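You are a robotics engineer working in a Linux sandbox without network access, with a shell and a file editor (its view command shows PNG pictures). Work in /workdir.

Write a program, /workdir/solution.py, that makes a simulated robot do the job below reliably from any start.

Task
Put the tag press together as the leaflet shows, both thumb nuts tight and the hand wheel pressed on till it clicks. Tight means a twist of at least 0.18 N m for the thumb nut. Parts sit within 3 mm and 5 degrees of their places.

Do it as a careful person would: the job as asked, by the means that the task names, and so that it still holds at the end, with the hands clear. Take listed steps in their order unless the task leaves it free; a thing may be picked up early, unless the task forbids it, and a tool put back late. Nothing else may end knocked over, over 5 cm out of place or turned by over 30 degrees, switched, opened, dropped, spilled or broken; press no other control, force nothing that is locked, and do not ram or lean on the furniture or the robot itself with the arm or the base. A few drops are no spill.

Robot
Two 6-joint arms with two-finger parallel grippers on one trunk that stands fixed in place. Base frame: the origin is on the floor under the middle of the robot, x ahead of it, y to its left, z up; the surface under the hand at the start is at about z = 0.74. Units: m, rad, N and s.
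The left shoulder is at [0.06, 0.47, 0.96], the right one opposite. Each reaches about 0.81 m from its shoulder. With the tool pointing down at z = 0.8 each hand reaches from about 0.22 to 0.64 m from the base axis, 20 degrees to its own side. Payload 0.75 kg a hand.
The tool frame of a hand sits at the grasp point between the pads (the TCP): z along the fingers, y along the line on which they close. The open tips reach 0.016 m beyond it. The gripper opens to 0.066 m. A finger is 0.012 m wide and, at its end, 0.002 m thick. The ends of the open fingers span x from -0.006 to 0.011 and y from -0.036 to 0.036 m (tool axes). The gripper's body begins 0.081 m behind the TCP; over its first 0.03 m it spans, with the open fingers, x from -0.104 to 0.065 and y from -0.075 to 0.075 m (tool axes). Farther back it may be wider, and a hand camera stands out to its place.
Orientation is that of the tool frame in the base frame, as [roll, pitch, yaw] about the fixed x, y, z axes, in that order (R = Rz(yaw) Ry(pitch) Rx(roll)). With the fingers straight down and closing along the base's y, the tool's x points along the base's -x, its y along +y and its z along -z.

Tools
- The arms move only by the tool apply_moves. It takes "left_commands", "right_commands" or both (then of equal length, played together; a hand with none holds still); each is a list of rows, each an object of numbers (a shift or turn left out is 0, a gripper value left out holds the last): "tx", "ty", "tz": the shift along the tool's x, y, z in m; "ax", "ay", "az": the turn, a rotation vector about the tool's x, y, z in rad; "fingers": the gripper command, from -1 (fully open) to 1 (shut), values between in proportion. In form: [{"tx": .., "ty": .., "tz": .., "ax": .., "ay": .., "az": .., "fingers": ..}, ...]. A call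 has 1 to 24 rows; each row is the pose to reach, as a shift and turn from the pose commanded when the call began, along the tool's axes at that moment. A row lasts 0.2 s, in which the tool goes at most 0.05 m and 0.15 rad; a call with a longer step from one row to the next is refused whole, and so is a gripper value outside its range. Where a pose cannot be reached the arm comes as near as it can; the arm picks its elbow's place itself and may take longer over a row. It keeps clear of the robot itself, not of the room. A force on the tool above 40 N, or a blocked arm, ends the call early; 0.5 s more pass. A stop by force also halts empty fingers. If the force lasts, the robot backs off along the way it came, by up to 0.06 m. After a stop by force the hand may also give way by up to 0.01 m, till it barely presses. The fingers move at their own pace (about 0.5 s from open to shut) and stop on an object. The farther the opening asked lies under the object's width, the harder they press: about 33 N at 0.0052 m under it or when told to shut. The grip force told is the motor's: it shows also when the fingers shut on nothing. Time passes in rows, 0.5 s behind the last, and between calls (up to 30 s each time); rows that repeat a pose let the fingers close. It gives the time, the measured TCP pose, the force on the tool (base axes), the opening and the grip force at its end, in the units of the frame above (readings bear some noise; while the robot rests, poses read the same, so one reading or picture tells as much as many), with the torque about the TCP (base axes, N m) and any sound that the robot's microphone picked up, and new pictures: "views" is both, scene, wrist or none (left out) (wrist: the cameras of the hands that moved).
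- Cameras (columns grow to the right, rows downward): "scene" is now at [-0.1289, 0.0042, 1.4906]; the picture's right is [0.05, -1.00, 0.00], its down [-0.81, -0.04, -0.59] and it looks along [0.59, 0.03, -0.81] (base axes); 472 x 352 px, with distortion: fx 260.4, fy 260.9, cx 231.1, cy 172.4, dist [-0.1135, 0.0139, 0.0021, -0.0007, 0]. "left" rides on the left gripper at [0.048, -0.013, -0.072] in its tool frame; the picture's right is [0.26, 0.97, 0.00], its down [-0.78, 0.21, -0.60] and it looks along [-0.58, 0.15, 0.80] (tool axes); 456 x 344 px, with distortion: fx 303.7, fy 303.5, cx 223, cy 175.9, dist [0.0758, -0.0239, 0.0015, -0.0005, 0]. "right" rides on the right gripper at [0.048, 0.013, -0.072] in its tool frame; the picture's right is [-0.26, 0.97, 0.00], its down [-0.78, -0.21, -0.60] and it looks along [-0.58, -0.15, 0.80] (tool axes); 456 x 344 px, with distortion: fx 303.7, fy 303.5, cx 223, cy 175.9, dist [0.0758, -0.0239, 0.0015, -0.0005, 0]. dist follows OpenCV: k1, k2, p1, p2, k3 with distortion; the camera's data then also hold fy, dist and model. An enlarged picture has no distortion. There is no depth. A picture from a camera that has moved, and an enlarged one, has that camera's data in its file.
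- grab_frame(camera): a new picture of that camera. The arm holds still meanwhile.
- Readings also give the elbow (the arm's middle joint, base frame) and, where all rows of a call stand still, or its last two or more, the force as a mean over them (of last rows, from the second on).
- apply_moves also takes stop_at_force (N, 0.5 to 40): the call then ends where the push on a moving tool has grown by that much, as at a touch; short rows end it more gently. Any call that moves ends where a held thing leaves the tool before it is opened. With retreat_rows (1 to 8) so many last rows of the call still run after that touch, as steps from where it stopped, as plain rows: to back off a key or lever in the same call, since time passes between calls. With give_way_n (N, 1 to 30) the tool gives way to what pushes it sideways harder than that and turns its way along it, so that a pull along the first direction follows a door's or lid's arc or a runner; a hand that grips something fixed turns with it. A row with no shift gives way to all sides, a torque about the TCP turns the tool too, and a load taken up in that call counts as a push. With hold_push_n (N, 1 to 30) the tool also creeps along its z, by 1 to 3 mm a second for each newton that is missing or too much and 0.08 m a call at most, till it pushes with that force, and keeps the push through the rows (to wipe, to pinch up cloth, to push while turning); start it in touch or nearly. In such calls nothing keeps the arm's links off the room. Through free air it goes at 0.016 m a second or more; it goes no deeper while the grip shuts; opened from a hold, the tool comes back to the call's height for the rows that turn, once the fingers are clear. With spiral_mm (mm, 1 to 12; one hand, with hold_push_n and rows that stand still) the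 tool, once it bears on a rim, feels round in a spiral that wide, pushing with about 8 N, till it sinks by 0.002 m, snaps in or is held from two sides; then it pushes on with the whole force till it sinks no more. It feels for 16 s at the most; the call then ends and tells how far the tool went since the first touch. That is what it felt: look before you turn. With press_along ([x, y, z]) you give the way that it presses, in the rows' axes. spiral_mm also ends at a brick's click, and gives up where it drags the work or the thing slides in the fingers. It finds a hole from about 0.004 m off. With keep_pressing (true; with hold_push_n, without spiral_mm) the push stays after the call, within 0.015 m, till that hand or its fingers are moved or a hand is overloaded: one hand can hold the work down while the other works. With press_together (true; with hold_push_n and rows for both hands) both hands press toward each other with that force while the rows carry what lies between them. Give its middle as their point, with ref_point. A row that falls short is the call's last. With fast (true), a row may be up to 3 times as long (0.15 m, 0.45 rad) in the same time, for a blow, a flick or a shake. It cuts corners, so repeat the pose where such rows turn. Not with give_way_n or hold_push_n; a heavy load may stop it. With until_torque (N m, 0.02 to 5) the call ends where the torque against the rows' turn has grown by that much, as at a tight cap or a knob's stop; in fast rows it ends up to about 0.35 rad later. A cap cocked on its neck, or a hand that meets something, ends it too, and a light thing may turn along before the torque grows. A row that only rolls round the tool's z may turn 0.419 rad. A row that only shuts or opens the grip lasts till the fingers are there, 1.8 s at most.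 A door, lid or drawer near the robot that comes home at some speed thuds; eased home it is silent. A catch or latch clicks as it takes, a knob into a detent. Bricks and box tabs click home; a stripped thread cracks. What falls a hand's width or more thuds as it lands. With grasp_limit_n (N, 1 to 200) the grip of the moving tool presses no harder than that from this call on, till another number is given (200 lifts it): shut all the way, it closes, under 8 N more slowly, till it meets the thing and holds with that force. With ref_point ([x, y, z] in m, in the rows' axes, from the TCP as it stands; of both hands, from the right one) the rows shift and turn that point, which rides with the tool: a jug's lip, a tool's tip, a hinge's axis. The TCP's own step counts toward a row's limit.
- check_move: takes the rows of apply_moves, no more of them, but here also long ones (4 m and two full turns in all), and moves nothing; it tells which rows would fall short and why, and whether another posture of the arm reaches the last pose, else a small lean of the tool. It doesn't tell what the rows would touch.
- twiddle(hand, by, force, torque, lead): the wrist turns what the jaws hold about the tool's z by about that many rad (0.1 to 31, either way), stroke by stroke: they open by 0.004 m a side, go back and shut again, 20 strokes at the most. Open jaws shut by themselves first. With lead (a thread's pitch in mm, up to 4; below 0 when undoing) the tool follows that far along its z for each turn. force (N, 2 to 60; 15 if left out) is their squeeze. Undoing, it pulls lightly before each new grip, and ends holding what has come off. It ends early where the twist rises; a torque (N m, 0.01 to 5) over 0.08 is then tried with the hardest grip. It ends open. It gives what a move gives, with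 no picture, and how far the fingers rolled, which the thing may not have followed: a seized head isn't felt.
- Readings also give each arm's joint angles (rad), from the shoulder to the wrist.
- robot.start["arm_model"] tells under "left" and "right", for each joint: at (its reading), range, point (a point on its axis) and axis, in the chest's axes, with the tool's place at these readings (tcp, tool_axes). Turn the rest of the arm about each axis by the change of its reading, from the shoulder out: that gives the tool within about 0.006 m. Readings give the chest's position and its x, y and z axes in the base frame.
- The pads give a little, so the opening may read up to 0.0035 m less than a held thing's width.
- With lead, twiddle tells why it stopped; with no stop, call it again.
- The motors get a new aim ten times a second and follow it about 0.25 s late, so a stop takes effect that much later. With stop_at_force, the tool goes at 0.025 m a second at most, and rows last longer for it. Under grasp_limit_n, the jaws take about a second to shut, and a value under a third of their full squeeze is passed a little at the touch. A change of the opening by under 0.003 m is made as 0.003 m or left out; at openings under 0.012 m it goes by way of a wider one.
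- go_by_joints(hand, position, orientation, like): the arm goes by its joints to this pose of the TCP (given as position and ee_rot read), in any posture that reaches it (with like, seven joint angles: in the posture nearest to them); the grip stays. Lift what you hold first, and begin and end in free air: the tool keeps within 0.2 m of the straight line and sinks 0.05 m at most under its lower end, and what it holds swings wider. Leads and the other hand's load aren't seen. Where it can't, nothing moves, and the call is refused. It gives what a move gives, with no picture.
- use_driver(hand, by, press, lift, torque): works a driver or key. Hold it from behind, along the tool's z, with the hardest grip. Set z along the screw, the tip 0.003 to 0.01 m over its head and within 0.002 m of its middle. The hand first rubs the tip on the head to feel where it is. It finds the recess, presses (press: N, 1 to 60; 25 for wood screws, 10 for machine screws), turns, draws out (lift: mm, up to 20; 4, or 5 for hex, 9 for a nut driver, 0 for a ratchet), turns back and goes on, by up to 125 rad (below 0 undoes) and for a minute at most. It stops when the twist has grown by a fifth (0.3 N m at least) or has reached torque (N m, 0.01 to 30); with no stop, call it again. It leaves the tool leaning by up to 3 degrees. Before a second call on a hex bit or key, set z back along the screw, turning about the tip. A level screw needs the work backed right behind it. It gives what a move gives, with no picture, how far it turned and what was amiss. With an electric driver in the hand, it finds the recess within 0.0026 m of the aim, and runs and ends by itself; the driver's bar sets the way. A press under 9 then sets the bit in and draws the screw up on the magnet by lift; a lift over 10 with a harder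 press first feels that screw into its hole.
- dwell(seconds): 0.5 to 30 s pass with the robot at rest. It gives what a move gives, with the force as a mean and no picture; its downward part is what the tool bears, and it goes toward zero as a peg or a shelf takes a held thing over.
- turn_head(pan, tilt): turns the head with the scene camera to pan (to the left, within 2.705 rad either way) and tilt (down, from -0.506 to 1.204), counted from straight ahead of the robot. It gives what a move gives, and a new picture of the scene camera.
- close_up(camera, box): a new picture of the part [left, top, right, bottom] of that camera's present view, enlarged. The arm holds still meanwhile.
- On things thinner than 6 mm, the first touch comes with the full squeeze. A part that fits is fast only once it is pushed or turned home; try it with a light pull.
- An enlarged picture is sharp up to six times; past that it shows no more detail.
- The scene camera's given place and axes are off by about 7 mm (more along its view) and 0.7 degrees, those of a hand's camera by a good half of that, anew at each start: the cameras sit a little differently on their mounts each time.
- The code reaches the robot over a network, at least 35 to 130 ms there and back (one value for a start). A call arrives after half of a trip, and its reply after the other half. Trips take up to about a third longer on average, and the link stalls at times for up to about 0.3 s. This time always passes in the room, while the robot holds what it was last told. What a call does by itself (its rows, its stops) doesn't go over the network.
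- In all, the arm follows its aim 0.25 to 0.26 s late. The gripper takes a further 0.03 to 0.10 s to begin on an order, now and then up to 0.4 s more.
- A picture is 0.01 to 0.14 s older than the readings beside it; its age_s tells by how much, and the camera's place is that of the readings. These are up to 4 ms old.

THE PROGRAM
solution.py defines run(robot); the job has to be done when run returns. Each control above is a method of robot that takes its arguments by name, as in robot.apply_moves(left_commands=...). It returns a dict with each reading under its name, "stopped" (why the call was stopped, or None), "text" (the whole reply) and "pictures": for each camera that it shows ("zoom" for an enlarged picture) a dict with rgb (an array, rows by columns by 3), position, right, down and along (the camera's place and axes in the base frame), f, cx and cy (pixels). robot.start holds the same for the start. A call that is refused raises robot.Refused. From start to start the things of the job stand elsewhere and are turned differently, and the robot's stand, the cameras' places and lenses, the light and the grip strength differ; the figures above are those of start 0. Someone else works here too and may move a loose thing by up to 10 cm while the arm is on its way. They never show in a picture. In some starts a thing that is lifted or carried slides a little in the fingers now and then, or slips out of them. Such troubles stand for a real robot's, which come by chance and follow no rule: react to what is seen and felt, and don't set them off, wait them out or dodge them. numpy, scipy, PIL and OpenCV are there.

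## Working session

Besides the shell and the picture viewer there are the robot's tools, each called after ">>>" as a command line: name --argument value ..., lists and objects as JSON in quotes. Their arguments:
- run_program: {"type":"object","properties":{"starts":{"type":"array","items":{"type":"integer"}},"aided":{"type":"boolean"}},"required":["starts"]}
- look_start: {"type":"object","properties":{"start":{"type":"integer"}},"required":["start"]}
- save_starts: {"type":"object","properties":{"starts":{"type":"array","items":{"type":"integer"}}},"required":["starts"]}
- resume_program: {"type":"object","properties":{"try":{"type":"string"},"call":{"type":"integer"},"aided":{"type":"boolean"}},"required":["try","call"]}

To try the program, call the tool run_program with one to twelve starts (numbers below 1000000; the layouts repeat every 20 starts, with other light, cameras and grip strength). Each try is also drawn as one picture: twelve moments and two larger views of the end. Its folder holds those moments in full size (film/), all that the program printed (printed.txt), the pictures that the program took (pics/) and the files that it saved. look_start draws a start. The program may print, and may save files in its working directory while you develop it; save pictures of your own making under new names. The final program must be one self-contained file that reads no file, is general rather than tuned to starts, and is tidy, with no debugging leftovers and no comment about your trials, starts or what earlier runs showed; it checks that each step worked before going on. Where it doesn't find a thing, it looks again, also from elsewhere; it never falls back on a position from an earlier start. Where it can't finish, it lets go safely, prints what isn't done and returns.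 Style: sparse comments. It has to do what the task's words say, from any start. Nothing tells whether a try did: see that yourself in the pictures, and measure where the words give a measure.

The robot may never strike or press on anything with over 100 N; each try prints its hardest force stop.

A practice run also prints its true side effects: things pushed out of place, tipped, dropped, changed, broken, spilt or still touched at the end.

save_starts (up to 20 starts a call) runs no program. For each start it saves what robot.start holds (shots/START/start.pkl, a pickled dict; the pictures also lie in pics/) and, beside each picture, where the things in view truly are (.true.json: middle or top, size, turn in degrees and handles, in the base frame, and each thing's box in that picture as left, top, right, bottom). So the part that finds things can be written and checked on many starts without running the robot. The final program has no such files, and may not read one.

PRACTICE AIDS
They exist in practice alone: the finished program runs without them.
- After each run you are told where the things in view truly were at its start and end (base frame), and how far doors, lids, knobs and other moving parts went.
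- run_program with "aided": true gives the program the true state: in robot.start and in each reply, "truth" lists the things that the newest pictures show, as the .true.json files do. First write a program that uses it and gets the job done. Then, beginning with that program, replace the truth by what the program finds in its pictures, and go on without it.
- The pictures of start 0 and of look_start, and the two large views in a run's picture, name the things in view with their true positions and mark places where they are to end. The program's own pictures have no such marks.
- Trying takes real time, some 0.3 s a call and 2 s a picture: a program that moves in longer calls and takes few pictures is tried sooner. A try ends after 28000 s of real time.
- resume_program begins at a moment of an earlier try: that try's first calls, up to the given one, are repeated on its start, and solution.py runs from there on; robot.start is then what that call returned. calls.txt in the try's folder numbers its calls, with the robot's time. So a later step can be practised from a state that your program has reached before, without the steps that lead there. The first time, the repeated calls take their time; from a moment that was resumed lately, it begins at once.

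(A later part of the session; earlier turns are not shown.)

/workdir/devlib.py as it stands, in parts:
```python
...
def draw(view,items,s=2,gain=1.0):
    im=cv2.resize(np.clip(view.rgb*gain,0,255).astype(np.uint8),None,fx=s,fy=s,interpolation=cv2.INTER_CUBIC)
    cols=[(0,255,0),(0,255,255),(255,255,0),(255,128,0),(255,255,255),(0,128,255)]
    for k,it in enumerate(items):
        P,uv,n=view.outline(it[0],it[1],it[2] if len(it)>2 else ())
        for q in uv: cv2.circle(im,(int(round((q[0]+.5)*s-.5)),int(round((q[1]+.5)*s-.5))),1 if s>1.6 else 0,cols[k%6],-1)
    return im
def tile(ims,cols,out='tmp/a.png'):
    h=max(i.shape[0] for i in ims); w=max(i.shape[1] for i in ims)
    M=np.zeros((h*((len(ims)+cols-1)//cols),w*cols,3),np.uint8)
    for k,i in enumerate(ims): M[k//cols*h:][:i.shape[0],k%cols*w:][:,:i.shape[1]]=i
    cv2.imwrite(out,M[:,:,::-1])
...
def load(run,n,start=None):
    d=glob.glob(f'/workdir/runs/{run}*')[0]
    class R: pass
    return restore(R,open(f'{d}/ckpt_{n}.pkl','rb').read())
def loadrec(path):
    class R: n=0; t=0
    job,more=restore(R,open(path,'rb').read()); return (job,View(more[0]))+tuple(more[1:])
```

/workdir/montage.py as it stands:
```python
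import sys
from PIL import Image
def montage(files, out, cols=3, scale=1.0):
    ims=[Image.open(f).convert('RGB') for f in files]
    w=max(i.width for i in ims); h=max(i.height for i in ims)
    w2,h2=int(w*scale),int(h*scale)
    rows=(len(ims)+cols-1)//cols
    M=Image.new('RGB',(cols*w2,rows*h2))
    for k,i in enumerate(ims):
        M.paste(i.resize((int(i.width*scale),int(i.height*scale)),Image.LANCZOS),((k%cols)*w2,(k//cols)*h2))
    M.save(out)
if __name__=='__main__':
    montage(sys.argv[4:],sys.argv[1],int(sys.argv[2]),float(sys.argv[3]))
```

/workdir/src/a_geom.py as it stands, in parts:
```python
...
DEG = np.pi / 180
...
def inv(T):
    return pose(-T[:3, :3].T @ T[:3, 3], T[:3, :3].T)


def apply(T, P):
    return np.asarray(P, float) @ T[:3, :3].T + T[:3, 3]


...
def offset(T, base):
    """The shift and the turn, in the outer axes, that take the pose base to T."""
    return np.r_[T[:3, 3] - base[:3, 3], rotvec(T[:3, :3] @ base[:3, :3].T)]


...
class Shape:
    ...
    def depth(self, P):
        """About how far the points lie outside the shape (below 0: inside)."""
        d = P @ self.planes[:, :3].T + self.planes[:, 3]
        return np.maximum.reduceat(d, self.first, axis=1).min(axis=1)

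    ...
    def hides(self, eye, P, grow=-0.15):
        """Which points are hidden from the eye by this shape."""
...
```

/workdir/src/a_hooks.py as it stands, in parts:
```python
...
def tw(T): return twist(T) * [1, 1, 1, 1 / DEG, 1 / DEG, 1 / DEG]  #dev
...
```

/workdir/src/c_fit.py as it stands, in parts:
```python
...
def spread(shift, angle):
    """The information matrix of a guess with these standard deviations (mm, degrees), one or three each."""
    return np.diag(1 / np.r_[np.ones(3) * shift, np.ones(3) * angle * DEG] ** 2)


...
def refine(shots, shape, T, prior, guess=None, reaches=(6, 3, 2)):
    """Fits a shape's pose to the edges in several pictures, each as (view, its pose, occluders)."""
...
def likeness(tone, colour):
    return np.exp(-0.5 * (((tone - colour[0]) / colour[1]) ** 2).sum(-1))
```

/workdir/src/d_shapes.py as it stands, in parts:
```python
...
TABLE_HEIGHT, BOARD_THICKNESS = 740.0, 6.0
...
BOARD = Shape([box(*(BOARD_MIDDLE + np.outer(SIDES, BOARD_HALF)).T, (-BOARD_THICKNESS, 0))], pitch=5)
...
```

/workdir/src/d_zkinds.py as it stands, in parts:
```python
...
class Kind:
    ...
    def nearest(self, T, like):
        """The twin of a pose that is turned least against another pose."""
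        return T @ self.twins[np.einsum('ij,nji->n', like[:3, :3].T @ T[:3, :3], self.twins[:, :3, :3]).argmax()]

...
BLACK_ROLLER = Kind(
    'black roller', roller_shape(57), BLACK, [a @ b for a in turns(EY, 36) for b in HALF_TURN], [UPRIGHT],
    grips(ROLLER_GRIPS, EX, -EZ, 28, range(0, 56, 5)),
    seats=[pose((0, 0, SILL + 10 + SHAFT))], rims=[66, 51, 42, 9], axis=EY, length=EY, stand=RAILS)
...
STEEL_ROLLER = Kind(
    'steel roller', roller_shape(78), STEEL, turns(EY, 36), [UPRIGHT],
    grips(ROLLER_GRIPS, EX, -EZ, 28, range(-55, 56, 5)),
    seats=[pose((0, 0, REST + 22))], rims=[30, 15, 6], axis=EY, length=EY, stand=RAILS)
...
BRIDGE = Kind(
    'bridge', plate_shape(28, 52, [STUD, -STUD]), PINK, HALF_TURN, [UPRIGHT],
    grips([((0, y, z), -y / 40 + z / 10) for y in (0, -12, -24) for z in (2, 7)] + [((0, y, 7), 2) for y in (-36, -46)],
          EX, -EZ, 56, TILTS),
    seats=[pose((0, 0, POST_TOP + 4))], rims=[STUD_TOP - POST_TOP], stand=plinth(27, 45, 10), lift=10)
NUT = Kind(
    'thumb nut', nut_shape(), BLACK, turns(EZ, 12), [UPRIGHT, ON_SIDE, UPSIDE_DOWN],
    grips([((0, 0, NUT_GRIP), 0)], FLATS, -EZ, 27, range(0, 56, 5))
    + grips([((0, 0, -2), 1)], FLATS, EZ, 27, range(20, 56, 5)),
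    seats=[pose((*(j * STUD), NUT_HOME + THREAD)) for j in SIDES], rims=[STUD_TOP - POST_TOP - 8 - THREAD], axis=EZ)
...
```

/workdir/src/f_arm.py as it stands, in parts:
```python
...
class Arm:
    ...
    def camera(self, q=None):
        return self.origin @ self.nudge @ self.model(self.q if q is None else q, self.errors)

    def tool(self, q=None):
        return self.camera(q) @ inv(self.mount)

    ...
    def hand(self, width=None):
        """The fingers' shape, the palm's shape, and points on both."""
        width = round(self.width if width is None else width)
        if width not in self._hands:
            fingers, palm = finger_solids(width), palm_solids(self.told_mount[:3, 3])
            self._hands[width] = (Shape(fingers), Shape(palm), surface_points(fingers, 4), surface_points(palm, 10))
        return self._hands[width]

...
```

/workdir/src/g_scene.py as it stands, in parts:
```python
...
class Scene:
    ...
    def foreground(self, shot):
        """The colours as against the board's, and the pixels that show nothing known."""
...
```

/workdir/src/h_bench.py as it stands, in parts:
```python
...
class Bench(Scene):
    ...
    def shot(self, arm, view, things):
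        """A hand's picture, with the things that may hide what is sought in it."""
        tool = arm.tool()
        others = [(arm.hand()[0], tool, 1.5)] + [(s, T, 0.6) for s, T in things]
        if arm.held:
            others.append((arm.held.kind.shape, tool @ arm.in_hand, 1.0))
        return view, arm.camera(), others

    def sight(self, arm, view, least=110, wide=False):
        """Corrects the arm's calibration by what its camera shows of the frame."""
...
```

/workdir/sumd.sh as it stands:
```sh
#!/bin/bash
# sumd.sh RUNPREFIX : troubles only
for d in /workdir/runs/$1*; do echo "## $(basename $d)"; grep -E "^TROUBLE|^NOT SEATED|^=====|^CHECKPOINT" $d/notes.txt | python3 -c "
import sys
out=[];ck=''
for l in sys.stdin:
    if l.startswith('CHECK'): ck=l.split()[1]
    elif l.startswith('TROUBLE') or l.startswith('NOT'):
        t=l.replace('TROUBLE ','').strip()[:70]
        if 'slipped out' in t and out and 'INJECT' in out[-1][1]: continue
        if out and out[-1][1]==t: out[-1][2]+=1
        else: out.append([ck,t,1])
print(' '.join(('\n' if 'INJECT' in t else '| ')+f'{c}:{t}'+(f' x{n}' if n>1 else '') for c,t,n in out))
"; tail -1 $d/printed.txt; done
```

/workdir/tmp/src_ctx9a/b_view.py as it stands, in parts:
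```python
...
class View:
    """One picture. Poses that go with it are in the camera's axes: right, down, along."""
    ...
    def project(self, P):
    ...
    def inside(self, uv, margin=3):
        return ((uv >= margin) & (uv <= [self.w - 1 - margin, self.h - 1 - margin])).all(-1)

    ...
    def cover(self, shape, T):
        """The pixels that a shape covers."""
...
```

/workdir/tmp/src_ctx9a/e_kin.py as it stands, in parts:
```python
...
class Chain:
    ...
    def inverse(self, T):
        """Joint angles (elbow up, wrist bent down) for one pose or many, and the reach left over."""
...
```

View /workdir/tmp/b.png

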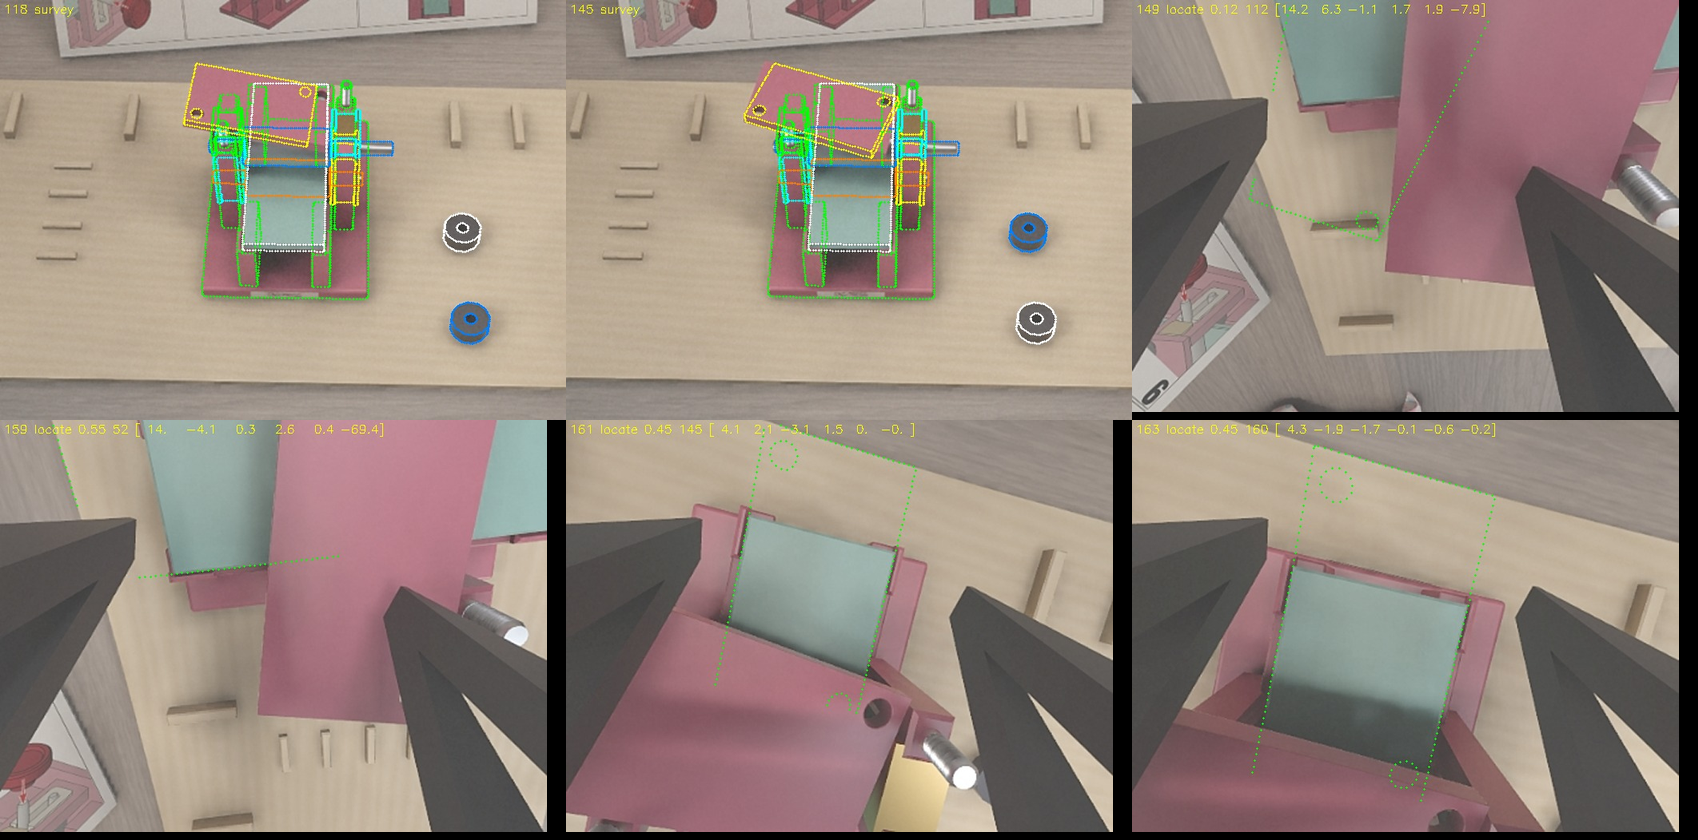

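```bash
cd /workdir; cat exp/drop.py; ls runs | sed 's/_start.*//' | uniq | tr '\n' ' '; for r in 034 035 036 037 038 039 040 041; do ls -d runs/${r}_* >/dev/null 2>&1 && grep -l INJECT runs/${r}_*/notes.txt 2>/dev/null; done; cat src/a_hooks.py; cat devlib.py
```

```text
_rng = np.random.default_rng(int(time.time() * 1000) % 2 ** 32)
_todo = [KINDS[i] for i in _rng.choice(8, 4, replace=False)]
_play, _left = Arm.play, {}
def play(self, aims, free=False, **options):
    part = self.held
    if part and part.kind in _todo and len(aims) > 1:
        if _left.get('part') is not part: _left.update(part=part, n=int(_rng.integers(3, 32)))
        if _left['n'] < len(aims):
            _todo.remove(part.kind)
            _play(self, aims[:_left['n'] + 1], free, **options)
            note('TROUBLE INJECT', part.kind.name, 'at', tw(self.tool() @ self.in_hand)[:3].round())
            self.set_opening(self.grip.width + 10); _play(self, [self.aim] * 3)
            self.set_opening(0); _play(self, [self.aim] * 2)
            return 'the held thing left the tool'
        _left['n'] -= len(aims)
    return _play(self, aims, free, **options)
Arm.play = play
def tighten(self, nut): nut.fast = True
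Assembly.tighten = tighten
001 003 004 005 006 007 008 009 010 011 012 013 014 015 016 017 018 019 020 021 022 023 024 025 026 027 028 029 030 031 032 033 034 035 036 037 038 039 040 041 042 043 044 045 046 047 048 049 runs/039_start0/notes.txt
runs/039_start1/notes.txt
runs/039_start14/notes.txt
runs/039_start2/notes.txt
runs/039_start3/notes.txt
runs/039_start4/notes.txt
import pickle, time, traceback  #dev
LOG = []; np.set_printoptions(suppress=True)  #dev
def note(*a):  #dev
    with open('notes.txt', 'a') as f: f.write(' '.join(np.array2string(x, precision=2, suppress_small=True, max_line_width=200) if isinstance(x, np.ndarray) else f'{x:.2f}' if isinstance(x, (float, np.floating)) else str(x) for x in a) + '\n')  #dev
def tw(T): return twist(T) * [1, 1, 1, 1 / DEG, 1 / DEG, 1 / DEG]  #dev
def snap(tag, view, cam, items, text=''):  #dev
    im = cv2.resize((255 * (view.rgb / 255.) ** 0.7).astype(np.uint8), None, fx=1.5, fy=1.5, interpolation=cv2.INTER_CUBIC)  #dev
    for k, it in enumerate(items):  #dev
        b = inv(cam); P, uv, n = view.outline(it[0], b @ it[1], [(s, b @ U, g) for s, U, g in (it[2] if len(it) > 2 else ())])  #dev
        for q in uv: cv2.circle(im, (int(round((q[0] + .5) * 1.5 - .5)), int(round((q[1] + .5) * 1.5 - .5))), 1, [(0, 255, 0), (0, 255, 255), (255, 255, 0), (255, 128, 0), (255, 255, 255), (0, 128, 255)][k % 6], -1)  #dev
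    n = len(LOG); LOG.append(tag); cv2.putText(im, f'{n} {tag} {text}', (4, 16), 0, 0.5, (255, 255, 0))  #dev
    cv2.imwrite(f's{n:03d}_{tag}.jpg', im[:, :, ::-1], [cv2.IMWRITE_JPEG_QUALITY, 92]); note(f'  [s{n:03d}_{tag}]', text)  #dev
import io, base64, zlib  #dev
SAVED = None  #dev
class Counting:  #dev
    def __init__(s, r): s.r, s.n, s.start, s.Refused, s.t = r, 0, r.start, r.Refused, 0  #dev
    def __getattr__(s, k):  #dev
        def f(**kw):  #dev
            s.n += 1; out = getattr(s.r, k)(**kw); s.t = out.get('t', s.t); return out  #dev
        return f  #dev
def _names():  #dev
    N = {k: v for k, v in globals().items() if isinstance(v, (type, Kind, Shape))}  #dev
    for i, k in enumerate(KINDS):  #dev
        N[f'stand{i}'] = k.stand or k  #dev
        N.update({f'grip{i}_{j}': g for j, g in enumerate(k.grips)})  #dev
    return N  #dev
def record(tag, job, view, *args):  #dev
    checkpoint(job, f'r{len(LOG):03d}_{tag}.pkl', (dict(rgb=view.rgb, f=view.f[0], fy=view.f[1], cx=view.c[0], cy=view.c[1], dist=view.dist, position=view.told[:3, 3] / 1000, right=view.told[:3, 0], down=view.told[:3, 1], along=view.told[:3, 2]),) + args)  #dev
def checkpoint(job, name=None, more=None):  #dev
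    ids = {id(v): k for k, v in _names().items()}; ids[id(job.robot)] = 'robot'  #dev
    class P(pickle.Pickler):  #dev
        def persistent_id(s, o): return ids.get(id(o))  #dev
        def reducer_override(s, o):  #dev
            if type(o) is View: return _rebuild, (View, {k: v for k, v in vars(o).items() if k not in ('rgb', 'tone', '_maps')})  #dev
            if type(o) is Arm: return _rebuild, (Arm, {**vars(o), '_hands': {}, 'reply': {}, 'other': None})  #dev
            return NotImplemented  #dev
    ids[id(_rebuild)] = '_rebuild'  #dev
    if name: return P(open(name, 'wb')).dump(((job, more), job.robot.n))  #dev
    with open(f'ckpt_{job.robot.n}.pkl', 'wb') as f: P(f).dump((job, job.robot.n))  #dev
    note('CHECKPOINT', job.robot.n, 't', job.robot.t, 'cpu', time.process_time(), time.strftime('%H:%M:%S'))  #dev
def _rebuild(c, d):  #dev
    o = c.__new__(c); o.__dict__.update(d); return o  #dev
def restore(robot, data):  #dev
    N = {**_names(), 'robot': robot, '_rebuild': _rebuild}  #dev
    class U(pickle.Unpickler):  #dev
        def persistent_load(s, k): return N[k]  #dev
    job, robot.n = U(io.BytesIO(data)).load()  #dev
    if isinstance(job, tuple): return job  #dev
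    for a in job.arms:  #dev
        if not hasattr(a, 'play_range'): a.play_range = a.PLAY.copy(); a.aim = a.q + a.tension()  #dev
        if not hasattr(a, 'busy'): a.busy = False  #dev
        if not hasattr(a, 'heard'): a.heard = ''  #dev
    if not hasattr(job, 'tried'): job.tried = []  #dev
    if not hasattr(job, 'mistaken'): job.mistaken = []  #dev
    for p in job.parts: p.fast = getattr(p, 'fast', False)  #dev
    job.arms[0].other, job.arms[1].other = job.arms[::-1]  #dev
    job.update_press()  #dev
    return job  #dev
def said(arm): return [l for l in arm.reply['text'].split('\n') if not l.startswith(('left', 'right', 'chest', 'head', 't:', 'stops so'))]  #dev
def dg(x): return x * [1, 1, 1, 57.3, 57.3, 57.3]  #dev
import glob,pickle,sys,json
for f in sorted(glob.glob('/workdir/src/[a-y]_*.py')):
    exec(compile(open(f).read(),f,'exec'),globals())
np.set_printoptions(precision=2,suppress=True,linewidth=200)
def draw(view,items,s=2,gain=1.0):
    im=cv2.resize(np.clip(view.rgb*gain,0,255).astype(np.uint8),None,fx=s,fy=s,interpolation=cv2.INTER_CUBIC)
    cols=[(0,255,0),(0,255,255),(255,255,0),(255,128,0),(255,255,255),(0,128,255)]
    for k,it in enumerate(items):
        P,uv,n=view.outline(it[0],it[1],it[2] if len(it)>2 else ())
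        for q in uv: cv2.circle(im,(int(round((q[0]+.5)*s-.5)),int(round((q[1]+.5)*s-.5))),1 if s>1.6 else 0,cols[k%6],-1)
    return im
def tile(ims,cols,out='tmp/a.png'):
    h=max(i.shape[0] for i in ims); w=max(i.shape[1] for i in ims)
    M=np.zeros((h*((len(ims)+cols-1)//cols),w*cols,3),np.uint8)
    for k,i in enumerate(ims): M[k//cols*h:][:i.shape[0],k%cols*w:][:,:i.shape[1]]=i
    cv2.imwrite(out,M[:,:,::-1])
def plot(series,w=600,h=220,title='',lines=True):
    im=np.full((h,w,3),255,np.uint8)
    X=np.concatenate([np.asarray(s[0],float) for s in series]); Y=np.concatenate([np.asarray(s[1],float) for s in series])
    x0,x1,y0,y1=X.min(),X.max()+1e-9,Y.min(),Y.max()+1e-9
    P=lambda x,y:(int(45+(x-x0)/(x1-x0)*(w-55)),int(h-18-(y-y0)/(y1-y0)*(h-30)))
    for y in np.linspace(y0,y1,5): cv2.line(im,P(x0,y),P(x1,y),(225,225,225)); cv2.putText(im,f'{y:.2f}',(0,P(x0,y)[1]+4),0,0.35,(0,0,0))
    for x in np.linspace(x0,x1,5): cv2.line(im,P(x,y0),P(x,y1),(225,225,225)); cv2.putText(im,f'{x:.2f}',(P(x,y0)[0]-18,h-4),0,0.35,(0,0,0))
    for k,s in enumerate(series):
        c=[(0,0,220),(220,0,0),(0,150,0),(200,120,0),(150,0,150),(0,150,150)][k%6]; pts=[P(a,b) for a,b in zip(s[0],s[1])]
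        if lines and (len(s)<3): cv2.polylines(im,[np.array(pts)],False,c)
        for p in pts: cv2.circle(im,p,2,c,-1)
    cv2.putText(im,title,(50,12),0,0.45,(0,0,0)); return im
def lastrun(): return sorted(glob.glob('/workdir/runs/*'))[-1]
def load(run,n,start=None):
    d=glob.glob(f'/workdir/runs/{run}*')[0]
    class R: pass
    return restore(R,open(f'{d}/ckpt_{n}.pkl','rb').read())
def loadrec(path):
    class R: n=0; t=0
    job,more=restore(R,open(path,'rb').read()); return (job,View(more[0]))+tuple(more[1:])
```

```bash
cd /workdir && ./sumd.sh 039 | cut -c1-420; cat > t_hue.py <<'EOF'
from devlib import *
import collections
rows=collections.defaultdict(list)
for f in sorted(glob.glob('runs/04[89]_*/r*_locate.pkl')):
    job,view,arm,part,known=loadrec(f)
    if not known or part.kind is NUT and part.seat is not None: continue
    cam=arm.camera(); k=part.kind
    m=view.cover(k.shape,inv(cam)@part.T)&~view.cover(arm.hand()[0],inv(cam)@arm.tool())
    m=cv2.erode(m.astype(np.uint8),np.ones((9,9),np.uint8))>0
    b=view.cover(BOARD,inv(cam)@job.board)&~view.cover(arm.hand()[0],inv(cam)@arm.tool())
    if m.sum()>50: rows[k.name].append(np.r_[np.median(view.tone[m],0),np.median(view.tone[b],0) if b.any() else [np.nan]*3, job.board_tone])
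for k,r in rows.items():
    r=np.array(r); d=r[:,:3]-r[:,3:6]
    print(k,len(r),'raw',r[:,1:3].mean(0),r[:,1:3].std(0),'min',r[:,1:3].min(0),'max',r[:,1:3].max(0),'rel',np.nanmean(d,0),np.nanstd(d,0))
r=np.vstack(list(rows.values())); print('board',np.nanmean(r[:,3:6],0),np.nanstd(r[:,3:6],0),'scene board',r[:,6:].mean(0),r[:,6:].std(0))
EOF
python3 t_hue.py
```

```text
## 039_start0

9:INJECT forked bearing at [-96. 190. 176.] 
165:INJECT black roller at [-36. 176.  19.] | 165:the left arm was stopped: the held thing left the tool 
285:INJECT steel roller at [ -0.   1. 115.] 
508:INJECT thumb nut at [-22.  44. 147.] | 508:the thumb nut is not to be seen in its seat x2 | 643:the hand wheel did not click x2
The press is assembled.
## 039_start1

9:INJECT forked bearing at [-61.  48. 155.] 
256:INJECT bed plate at [ 82. 183.  44.] 
309:INJECT steel roller at [ 22. 179.  58.] 
380:INJECT brass block at [  48. -118.  157.]
The press is assembled.
## 039_start14

106:INJECT black roller at [-79.  97. 138.] 
270:INJECT steel roller at [ 12.  42. 141.] | 298:the steel roller is not where it was seen | 317:no steel roller is in sight x2 | 443:the steel roller had to be drawn clear first x2 | 514:the steel roller is not where it was seen x2 | 560:no steel roller is in sight | 621:the steel roller is not where it was seen | 651:the steel roller lies where no hand gets at it | 681:the steel roller is not where it was seen | 6
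Not finished: a steel roller is not in its place, and the steps after it are not done.
## 039_start2

9:INJECT forked bearing at [-76.  97. 167.] 
249:INJECT bed plate at [ 57. 165. 186.] 
385:INJECT brass block at [ -69. -109.  112.] 
595:INJECT hand wheel at [  -8. -114.   75.]
The press is assembled.
## 039_start3

9:INJECT forked bearing at [-106.  120.   74.] 
241:INJECT bed plate at [ 88. 205. 166.] 
304:INJECT steel roller at [ 16. 181.  34.] 
449:INJECT bridge at [ 47. -48. 151.] | 481:no bridge is in sight x12
Not finished: a bridge is not in its place, and the steps after it are not done.
## 039_start4

95:INJECT black roller at [  2.   1. 122.] | 95:NOT SEATED | 121:the black roller lies where no hand gets at it | 139:the black roller is not where it was seen | 189:no black roller is in sight x8 
752:INJECT bed plate at [ 46.  37. 147.] 
960:INJECT bridge at [ 23.  -4. 160.] | 984:the bridge has moved 
1227:INJECT hand wheel at [-133.   -6.   84.]
The press is assembled.
forked bearing 32 raw [0.05 0.1 ] [0.04 0.04] min [-0.06  0.02] max [0.13 0.22] rel [ 0.02 -0.07 -0.09] [0.15 0.02 0.02]
black roller 22 raw [ 0.01 -0.02] [0.02 0.02] min [-0.04 -0.04] max [0.05 0.02] rel [-0.66 -0.1  -0.17] [0.04 0.01 0.01]
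bed plate 22 raw [-0.22  0.06] [0.03 0.03] min [-0.31  0.02] max [-0.16  0.11] rel [ 0.04 -0.3  -0.04] [0.04 0.05 0.03]
steel roller 17 raw [0.05 0.05] [0.03 0.02] min [-0.01 -0.  ] max [0.08 0.1 ] rel [-0.2  -0.08 -0.15] [0.05 0.01 0.01]
brass block 38 raw [0.22 0.5 ] [0.07 0.11] min [0.   0.01] max [0.38 0.63] rel [-0.17  0.07  0.29] [0.34 0.07 0.13]
bridge 21 raw [ 0.49 -0.07] [0.15 0.08] min [-0.05 -0.19] max [0.65 0.19] rel [-0.01  0.29 -0.21] [0.05 0.17 0.09]
thumb nut 34 raw [0.04 0.01] [0.04 0.06] min [-0.06 -0.09] max [0.17 0.23] rel [-0.65 -0.09 -0.17] [0.26 0.03 0.05]
hand wheel 16 raw [ 0.9  -0.09] [0.09 0.03] min [ 0.75 -0.15] max [ 1.04 -0.04] rel [-0.72  0.78 -0.25] [0.11 0.07 0.04]
board [4.96 0.12 0.17] [0.13 0.03 0.04] scene board [5.04 0.14 0.21] [0.11 0.02 0.03]
```

```bash
cd /workdir && for a in "14 298" "3 481" "4 139"; do set -- $a; awk "/CHECKPOINT $2 / {exit} /_survey\]/ {a[n++]=\$1} END {print \"$1\", a[n-3], a[n-2], a[n-1]}" runs/039_start$1/notes.txt; done; ls runs/039_start14/film runs/039_start3/film | head -40 | tr '\n' ' '; ls runs/039_start3/pics | tail -20 | tr '\n' ' '; grep -n "_survey\]\|CHECKPOINT\|_locate\]" runs/039_start14/notes.txt | awk -F: '$1>240' | cut -d: -f2 | awk '{printf "%s %s; ", $1, $2}' | cut -c1-1500
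```

```text
14 [s091_survey] [s092_survey] [s093_survey]
3 [s157_survey] [s158_survey] [s159_survey]
4 [s050_survey] [s051_survey] [s052_survey]
runs/039_start14/film: 00_0s.png 01_67s.png 02_103s.png 03_171s.png 04_329s.png 05_458s.png 06_735s.png 07_954s.png 08_1186s.png 09_1469s.png 10_1738s.png 11_2124s.png  runs/039_start3/film: 00_0s.png 01_69s.png 02_157s.png 03_244s.png 04_394s.png 05_616s.png 06_1019s.png 07_1262s.png 08_1567s.png 09_1936s.png 10_2390s.png 11_2886s.png 983_left.json 983_left.png 987_right.json 987_right.png 992_zoom.json 992_zoom.png 993_zoom.json 993_zoom.png 994_zoom.json 994_zoom.png 995_zoom.json 995_zoom.png 996_zoom.json 996_zoom.png 997_zoom.json 997_zoom.png 998_zoom.json 998_zoom.png 999_zoom.json 999_zoom.png CHECKPOINT 235; [s074_locate] 0.76; [s075_locate] 0.78; CHECKPOINT 270; [s085_locate] 0.40; [s086_locate] 0.48; [s088_survey] ; [s089_survey] ; [s090_survey] ; [s091_survey] ; [s092_survey] ; [s093_survey] ; CHECKPOINT 298; [s094_survey] ; [s095_survey] ; [s096_survey] ; [s097_locate] 0.25; [s098_survey] ; [s099_survey] ; [s100_survey] ; [s101_survey] ; [s102_survey] ; [s103_survey] ; CHECKPOINT 317; [s104_survey] ; [s105_survey] ; [s106_survey] ; [s107_survey] ; [s108_survey] ; [s109_survey] ; [s111_survey] ; [s113_survey] ; [s115_survey] ; [s117_survey] ; [s118_survey] ; [s119_survey] ; [s120_survey] ; [s121_survey] ; [s122_survey] ; [s123_survey] ; [s124_survey] ; [s125_survey] ; [s126_survey] ; [s127_survey] ; [s128_survey] ; [s129_survey] ; [s130_survey] ; [s131_survey] ; CHECKPOINT 380; [s132_survey] ; [s133_survey] ; [s134_survey] ; [s135_survey] ; [s136_survey] ; [s137_survey] ; [s139_survey] ; [s141_survey] ; [s143_survey] ; [s145_survey] ; [s146_survey] ; [s147_survey] ; [s148_survey] ; [s149_survey] ; [s150_survey] ; [s151_survey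] ; [s152_survey] ; [s153_survey] ; [s154_survey] ; [s155_survey] ; [s156_survey] ; [s157_survey] ; [s158_survey] ; [s159_survey] ; CHECKPOINT 443; [s160_survey] ; [s161_survey] ; [s162_survey] ; [s163_survey] ; [s164_survey] ; [s165_survey] ; [s167_survey] ; [s168_locate] 0.33; [s169_locate] 0.29; [s170_survey] ; [s171_survey] ; [s172_survey] ; [s173_survey] ; [s174_survey] ; [s175_survey] ; CHECKPOINT 480; [s176_survey] ; [s177_survey] ; 
```

```bash
cd /workdir && python3 montage.py tmp/a.png 3 0.8 runs/039_start14/s088* runs/039_start14/s111* runs/039_start14/s168* runs/039_start3/s154* runs/039_start4/s050* runs/039_start4/s047*
```

```text
(no output)
```

View /workdir/tmp/a.png

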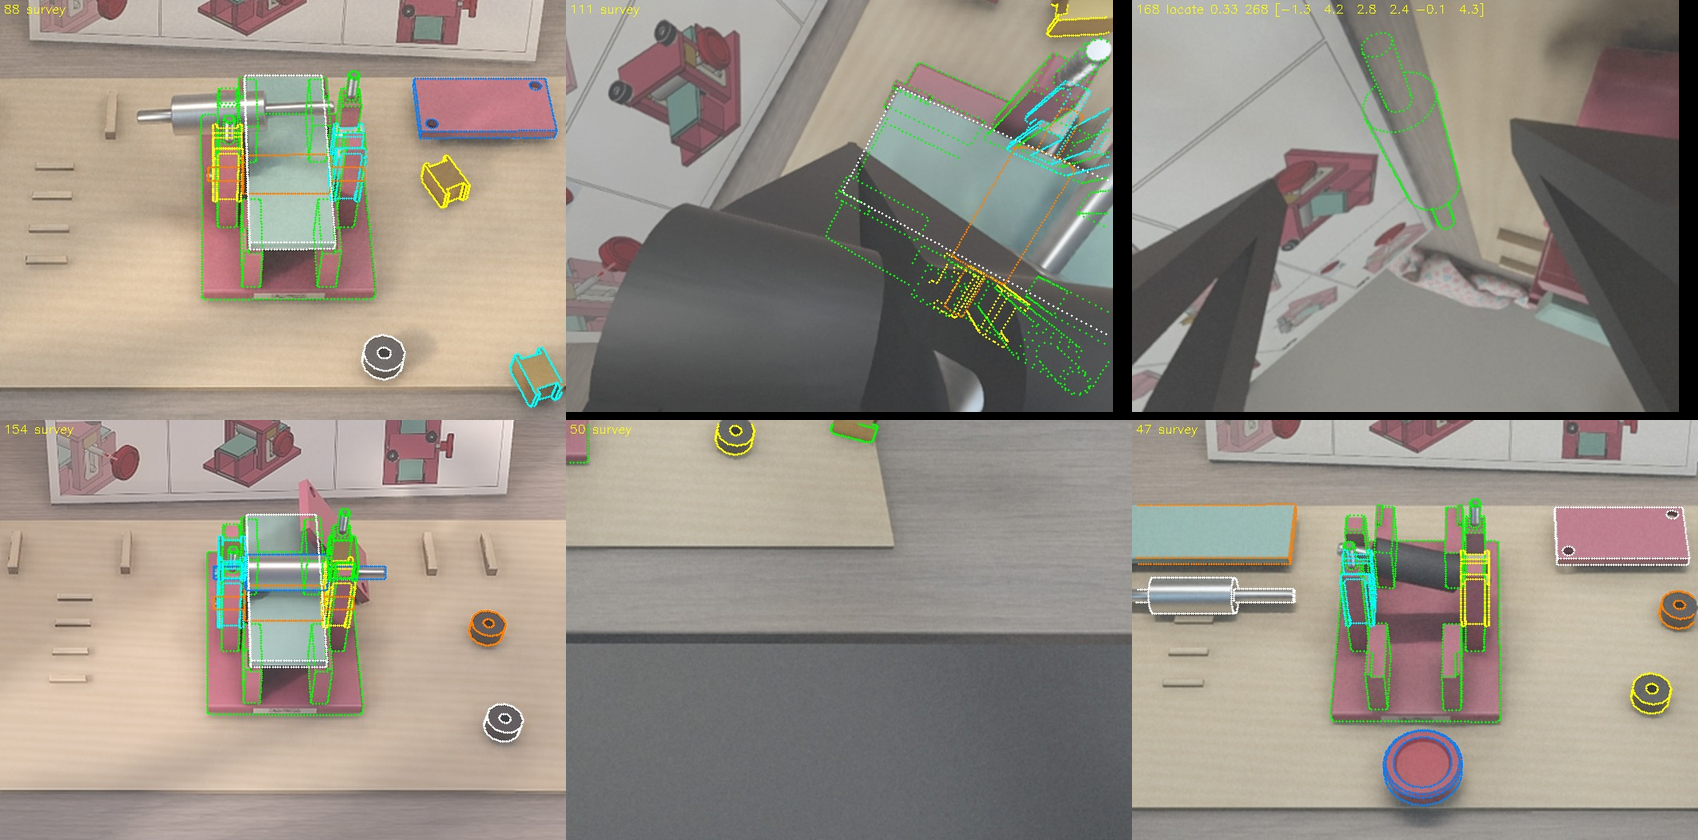

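```bash
cd /workdir && sed -n 1,25p src/a_geom.py; sed -n '/^class Shape/,$p' src/a_geom.py; sed -n 52,92p src/d_shapes.py; grep -n "^def " src/a_geom.py src/d_shapes.py | cut -d: -f3- | tr '\n' ' '; cp -r src tmp/src_ctx10a
```

```text
"""Puts the tag press together. Lengths are in mm except in the calls to the robot."""
import cv2
import numpy as np
from scipy.spatial import ConvexHull
from scipy.spatial.transform import Rotation

DEG = np.pi / 180
EX, EY, EZ = np.eye(3)
DOWN = np.diag([-1.0, 1.0, -1.0])


# ---------------------------------------------------------------- poses

def rot(v):
    return cv2.Rodrigues(np.asarray(v, float))[0]


def rotvec(R):
    return Rotation.from_matrix(R[:3, :3]).as_rotvec()


def pose(p=(0, 0, 0), R=None):
    T = np.eye(4)
    T[:3, 3] = p
    if R is not None:
class Shape:
    """A union of solids, with sample points on its true edges. Rings are further round edges.

    A filling is a set of points within that must all show the same hue.
    """

    def __init__(self, solids, rings=(), pitch=2.0):
        self.solids, self.pitch, self.filling = solids, pitch, None
        self.planes = np.vstack([s.planes for s in solids])
        self.first = np.cumsum([0] + [len(s.planes) for s in solids[:-1]])
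        self.points = np.vstack([s.points for s in solids])
        self.low, self.high = self.points.min(0), self.points.max(0)
        rings, rows = list(rings), [np.zeros((0, 13))]
        for s in solids:
            for a, b, n1, n2 in s.lines:
                n = max(1, int(np.linalg.norm(b - a) / pitch))
                p = a + (b - a) * ((np.arange(n) + 0.5) / n)[:, None]
                smooth = s.kind == 'smooth' or n1 @ n2 > 0.85
                rows.append(np.c_[p, np.tile(np.r_[unit(b - a), n1, n2, smooth], (n, 1))])
            if s.round:
                a, b, radii = s.round
                rings += [(c, unit(b - a), r) for c, r in zip((a, b), radii)]
        rows = np.vstack(rows)
        P, D, u = rows[:, :3], rows[:, 3:6], rows[:, 6:9]
        filled = sum(self.holds(P + 0.2 * (np.cos(a) * u + np.sin(a) * np.cross(D, u))).astype(int)
                     for a in (np.arange(16) + 0.5) * np.pi / 8)
        rows = [rows[np.where(rows[:, 12] > 0, filled <= 8, (filled != 8) & (filled < 15))]]
        for c, axis, r in rings:
            p, d = circle(c, np.asarray(axis, float), r, max(12, int(2 * np.pi * r / pitch)))
            rows.append(np.c_[p, d, np.zeros((len(p), 7))])
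        self.rows = np.vstack(rows)

    def depth(self, P):
        """About how far the points lie outside the shape (below 0: inside)."""
        d = P @ self.planes[:, :3].T + self.planes[:, 3]
        return np.maximum.reduceat(d, self.first, axis=1).min(axis=1)

    def holds(self, P):
        return self.depth(P) < 0

    def hides(self, eye, P, grow=-0.15):
        """Which points are hidden from the eye by this shape."""
        n = self.planes[:, :3].astype(np.float32)
        gap = (grow - self.planes[:, 3] - self.planes[:, :3] @ eye).astype(np.float32)
        rate = (P - eye).astype(np.float32) @ n.T
        rate[rate == 0] = 1e-9
        t = gap / rate
        enter = np.maximum.reduceat(np.where(rate < 0, t, 0), self.first, axis=1)
        leave = np.minimum.reduceat(np.where(rate > 0, t, 1), self.first, axis=1)
        return (np.maximum(enter, 0) < np.minimum(leave, 1)).any(axis=1)

    def edges(self, eye):
        """The edge and outline samples that the shape itself doesn't hide from the eye."""
        rows = self.rows
        facing = [((eye - rows[:, :3]) * rows[:, k:k + 3]).sum(1) for k in (6, 9)]
        rows = rows[(rows[:, 12] == 0) | (facing[0] * facing[1] < 0)]
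        P, D = [rows[:, :3]], [rows[:, 3:6]]
        for s in self.solids:
            if s.round:
                a, b, (ra, rb) = s.round
                axis = unit(b - a)
                off = (eye - a) - axis * ((eye - a) @ axis)
                c = ra / (np.linalg.norm(off) + 1e-9)
                if c < 0.9:
                    n = max(1, int(np.linalg.norm(b - a) / self.pitch))
                    k = ((np.arange(n) + 0.5) / n)[:, None]
                    for sign in (-1, 1):
                        out = c * unit(off) + sign * np.sqrt(1 - c * c) * np.cross(axis, unit(off))
                        p, q = a + ra * out, b + rb * out
                        P.append(p + (q - p) * k)
                        D.append(np.tile(unit(q - p), (n, 1)))
        P, D = np.vstack(P), np.vstack(D)
        seen = ~self.hides(eye, P)
        return P[seen], D[seen]


def wheel_shape():
    return Shape([cylinder((0, 0, -22), (0, 0, -6), 10), cylinder((0, 0, -6), (0, 0, 4.2), 27),
                  cylinder((0, 0, 4.2), (0, 0, 6), 27, 25.2)], [((0, 0, 6), EZ, 20)], pitch=1.5)


def plate_shape(x, y, holes=()):
    return Shape([box((-x, x), (-y, y), (-4, 4))], [((*c, 4), EZ, 4.7) for c in holes], pitch=2)


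def bed_shape():
    shape = plate_shape(78, 29)
    shape.filling = np.array([(x, y, 0) for x in range(-76, 77, 2) for y in (-25, -12, 0, 12, 25)])
    return shape


def plinth(x, y, height):
    return Shape([box((-x, x), (-y, y), (0, height), 'plain')])


FRAME = frame_shape()
BOARD_HALF, BOARD_MIDDLE = np.array([145.0, 280.0]), np.array([-10.0, 0.0])
BOARD = Shape([box(*(BOARD_MIDDLE + np.outer(SIDES, BOARD_HALF)).T, (-BOARD_THICKNESS, 0))], pitch=5)
WORK_AREA = Shape([box((-400, 165), (-700, 700), (-BOARD_THICKNESS, 0), 'plain')])
WORLD = np.eye(4)
LEVELS = -BOARD_THICKNESS, 0, 12, REST + 8, POST_TOP + 8
LEAFLET_FOOT, LEAFLET_LEAN = 154.0, 0.36


# ---------------------------------------------------------------- the hand

PAD, TIP = np.array([2.9, 0.0, 8.0]), np.array([2.9, 0.0, 16.0])
FULL_OPENING = 66.0


def finger_tip(side, width, kind):
    return Solid([(x, side * (width / 2 + 0.2 + y), 16 - 40 * d) for d in (0, 1)
                  for x in (-2.1 - 13.1 * d, 7.9 + 10.7 * d) for y in (3.2 * d, 1.1 + 12.6 * d)], kind)


def rot(v): def rotvec(R): def pose(p=(0, 0, 0), R=None): def turn(axis, angle): def raised(T, height): def backed(T, distance): def inv(T): def apply(T, P): def unit(v): def wrap(a, period=2 * np.pi): def twist(T): def screw(x): def offset(T, base): def nudged(T, x): def yaw_of(T): def align(a, b): def box(x, y, z, kind='sharp'): def circle(centre, axis, radius, n): def cylinder(a, b, radius, end_radius=None): def frame_shape(): def slider_solids(half, top): def bearing_shape(): def roller_shape(reach): def nut_shape(): def wheel_shape(): def plate_shape(x, y, holes=()): def bed_shape(): def plinth(x, y, height): def finger_tip(side, width, kind): def finger_tips(width): def finger_solids(width): def palm_solids(camera): def surface_points(solids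, pitch): 
```

```bash
cd /workdir && cat > src/g_zfallen.py <<'EOF'


# ---------------------------------------------------------------- finding a part that fell on or beside the press

class Evidence:
    """How far several pictures speak for a part of one kind filling each point round the press."""
    LOW, STEP, SIZE = np.array([-150, -150, -14]), 4, (80, 76, 46)

    def __init__(self, scene, kind, shots):
        self.kind, self.shots, self.scene = kind, [], scene
        self.grid = self.LOW + self.STEP * np.indices(self.SIZE).reshape(3, -1).T
        things = [(shape, T, 0.6) for shape, T in scene.things()]
        votes = sum(self.votes_of(shot, things) for shot in shots)
        for shape, T in scene.things() + [(BOARD, scene.board)]:
            P = apply(inv(T), self.grid)
            near = np.nonzero(((P > shape.low) & (P < shape.high)).all(1))[0]
            votes[near[shape.depth(P[near]) < -1]] = -3
        votes[self.grid[:, 2] < -BOARD_THICKNESS - 2] = -3
        self.votes = votes.reshape(self.SIZE)

    def votes_of(self, shot, things):
        """Above 0 where a picture shows the part's colour and nothing else accounts for it, below 0 for other colours."""
        view, cam, hiding = shot
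        tone, free = self.scene.foreground(shot)
        match = likeness(tone, self.kind.colour) ** 0.25
        vote = cv2.GaussianBlur(np.where(free, match, np.minimum(2.2 * match - 1, 0.1)), (0, 0), 1.5)
        C = apply(inv(cam), self.grid)
        uv = view.project(C)
        seen = np.nonzero(view.inside(uv) & (C[:, 2] > 30))[0]
        col, row = np.round(uv).astype(int).T
        for shape, T, grow in hiding + things:
            behind = seen[view.cover(shape, inv(cam) @ T)[row[seen], col[seen]]]
            hidden = shape.hides(apply(inv(T), cam[:3, 3]), apply(inv(T), self.grid[behind]), grow)
            seen = np.setdiff1d(seen, behind[hidden], assume_unique=True)
        self.shots.append((view, cam, hiding + things))
        votes = np.zeros(len(self.grid))
        votes[seen] = vote[row[seen], col[seen]]
        return votes

    def mean(self, R, p, votes):
        """The mean vote over the part, for many poses at once."""
        P = self.kind.points[::len(self.kind.points) // 150 + 1] @ R.transpose(0, 2, 1) + p[:, None]
        return ndimage.map_coordinates(votes, np.moveaxis((P - self.LOW) / self.STEP, 2, 0), order=1, cval=-1).mean(1)

    def likely_poses(self, count):
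        """Many poses climb to where the votes are; the best of those that differ are returned."""
        rng, n, points = np.random.default_rng(0), 4000, self.kind.points
        odds = np.maximum(ndimage.gaussian_filter(self.votes, 1), 0).ravel() ** 4 + 1e-12
        R = Rotation.from_quat(rng.normal(size=(n, 4))).as_matrix()
        p = rng.choice(self.grid, n, p=odds / odds.sum()) - (R @ rng.choice(points, n)[..., None])[..., 0]
        for size, keep in ((8, 2000), (6, 1000), (4, 500), (2, 300), (1, 300)):
            votes = ndimage.gaussian_filter(self.votes, (size - 1) / 5)
            merit = self.mean(R, p, votes)
            for _ in range(24000 // len(p)):
                turned = Rotation.from_rotvec(rng.normal(size=p.shape) * size * 2 * DEG).as_matrix() @ R
                moved = p + rng.normal(size=p.shape) * size
                new = self.mean(turned, moved, votes)
                better = new > merit
                R[better], p[better], merit[better] = turned[better], moved[better], new[better]
            best = np.argsort(-merit)[:keep]
            R, p = R[best], p[best]
        poses = []
        for T in map(pose, p, R):
            apart = (offset(self.kind.nearest(T, U), U) / np.repeat([6, 12 * DEG], 3) for U in poses)
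            if len(poses) < count and all(np.linalg.norm(x) > 1 for x in apart):
                poses.append(T)
        return poses

    def best_fit(self):
        """The pose that suits both the colours and the edges in all pictures, or None."""
        fits = []
        for T in self.likely_poses(24):
            fit = refine(self.shots, self.kind.shape, T, spread(8, 12), reaches=(10, 8, 6, 4, 3, 2))
            fit.vote = self.mean(fit.T[None, :3, :3], fit.T[None, :3, 3], self.votes)[0]
            fits.append(fit)
        return fits
EOF
sed -i 's/^from scipy.spatial import ConvexHull/from scipy import ndimage\nfrom scipy.spatial import ConvexHull/' src/a_geom.py
cat > t_fall0.py <<'EOF'
from devlib import *
import os
def getshots(run,n,m):
    d=glob.glob(f'runs/{run}*')[0]; job=load(run,n); shots=[]
    def pic(f):
        j=json.load(open(f[:-4]+'.json')); j['rgb']=cv2.imread(f)[:,:,::-1]; return View(j)
    files=sorted(glob.glob(d+'/pics/*.png'),key=lambda f:int(os.path.basename(f).split('_')[0]))
    num=lambda f:int(os.path.basename(f).split('_')[0])
    z=[f for f in files if 'zoom' in f and num(f)<=n][-7:]
    vs=[pic(f) for f in z]
    v=min(vs,key=lambda v:np.linalg.norm(v.project(apply(inv(job.camera),(0,0,40)))-(v.w/2,v.h/2)))
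    shots.append((v,job.camera,[]))
    for f in files:
        if n<num(f)<=m and ('left' in f or 'right' in f):
            v=pic(f); arm=job.arms['right' in f]
            if not arm.sightings: continue
            arm.q=arm.chain.inverse(v.told@inv(arm.told_mount))[0]; arm.width=66
            if arm.camera()[2,3]<140 or np.abs(arm.camera()[:2,3]).max()>200: continue
            job.sight(arm,v,240); shots.append(job.shot(arm,v,[]))
    return job,shots
def show(job,kind,shots,out='tmp/a.png'):
    t=time.time(); job.parts=[p for p in job.parts if p.kind is not kind or p.seat is not None]
    E=Evidence(job,kind,shots); t1=time.time(); fits=E.best_fit(); fits.sort(key=lambda f:-f.score*f.vote)
    print(len(shots),'shots',t1-t,time.time()-t1)
    for f in fits[:5]: print('  ',round(f.score,2),f.count,round(f.vote,2),tw(f.T))
    return [draw(v,[(kind.shape,inv(c)@fits[0].T,[(s,inv(c)@U,g) for s,U,g in o])],1,1.3) for v,c,o in E.shots]
if __name__=='__main__':
    os.chdir('tmp'); os.chdir('..'); ims=[]
    snap=lambda *a:None; import devlib; devlib.snap=snap; devlib.note=lambda *a:None
    for run,n,m,kind in (('039_start3',481,540,BRIDGE),('039_start14',317,380,STEEL_ROLLER),('039_start4',189,250,BLACK_ROLLER),('049_start51',325,400,BRIDGE)):
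        job,shots=getshots(run,n,m); shots=shots[:5]
        im=show(job,kind,shots); ims+=(im+[im[0]*0]*4)[:4]
    tile(ims,4)
EOF
python3 t_fall0.py
```

```text
5 shots 1.0742197036743164 1.6247129440307617
   0.38 96 0.84 [ -14.09 -109.39  128.19 -115.63 -101.36   37.39]
   0.28 120 0.95 [ -20.51 -119.21  119.74  -96.91  -92.35   49.31]
   0.28 120 0.93 [ -27.73 -114.33  129.26   28.38   30.13   84.52]
   0.27 161 0.93 [ -35.63 -119.85  121.79  -98.03  -95.45   29.44]
   0.25 119 0.94 [ -31.14 -110.47  121.94 -107.34  -84.14   24.61]
5 shots 0.9940130710601807 2.516009569168091
   0.18 428 1.53 [ 16.17  70.21  86.33 103.78  -9.3  -18.58]
   0.18 407 1.49 [  14.11   78.1    72.5   -18.18  -93.3  -152.14]
   0.19 393 1.47 [ 11.    84.38  66.89 -62.82  46.59 -17.73]
   0.18 400 1.48 [  12.65   79.57   70.91  -25.53  -90.67 -151.5 ]
   0.18 411 1.43 [ 11.68  87.8   52.21 -59.83  51.34 -21.94]
5 shots 1.057837724685669 1.922532320022583
   0.49 720 0.97 [  0.6    0.25  76.87  12.46 108.51  17.93]
   0.49 717 0.94 [   0.62    0.24   76.86 -157.09   -6.64   38.98]
   0.21 662 0.76 [  0.15  -4.84  79.5   36.57 -32.36  -8.04]
   0.2 674 0.79 [  0.25  -4.49  81.65  42.84 -28.09  -8.22]
   0.16 776 0.91 [  5.71  -0.47  65.67   8.82 118.6   71.49]
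5 shots 1.1903471946716309 2.4801018238067627
   0.22 400 0.93 [  54.92 -131.77   55.49   58.72   42.99   65.06]
   0.19 444 0.9 [  54.75 -124.14   52.1    87.06  -88.04  -55.57]
   0.15 366 0.94 [  61.63 -126.66   41.09   77.68 -114.31  -74.53]
   0.16 258 0.89 [  74.95 -127.02   44.66  -23.03   53.72  -98.28]
   0.17 236 0.81 [  75.79 -129.09   45.67   47.9    28.36   72.15]
```

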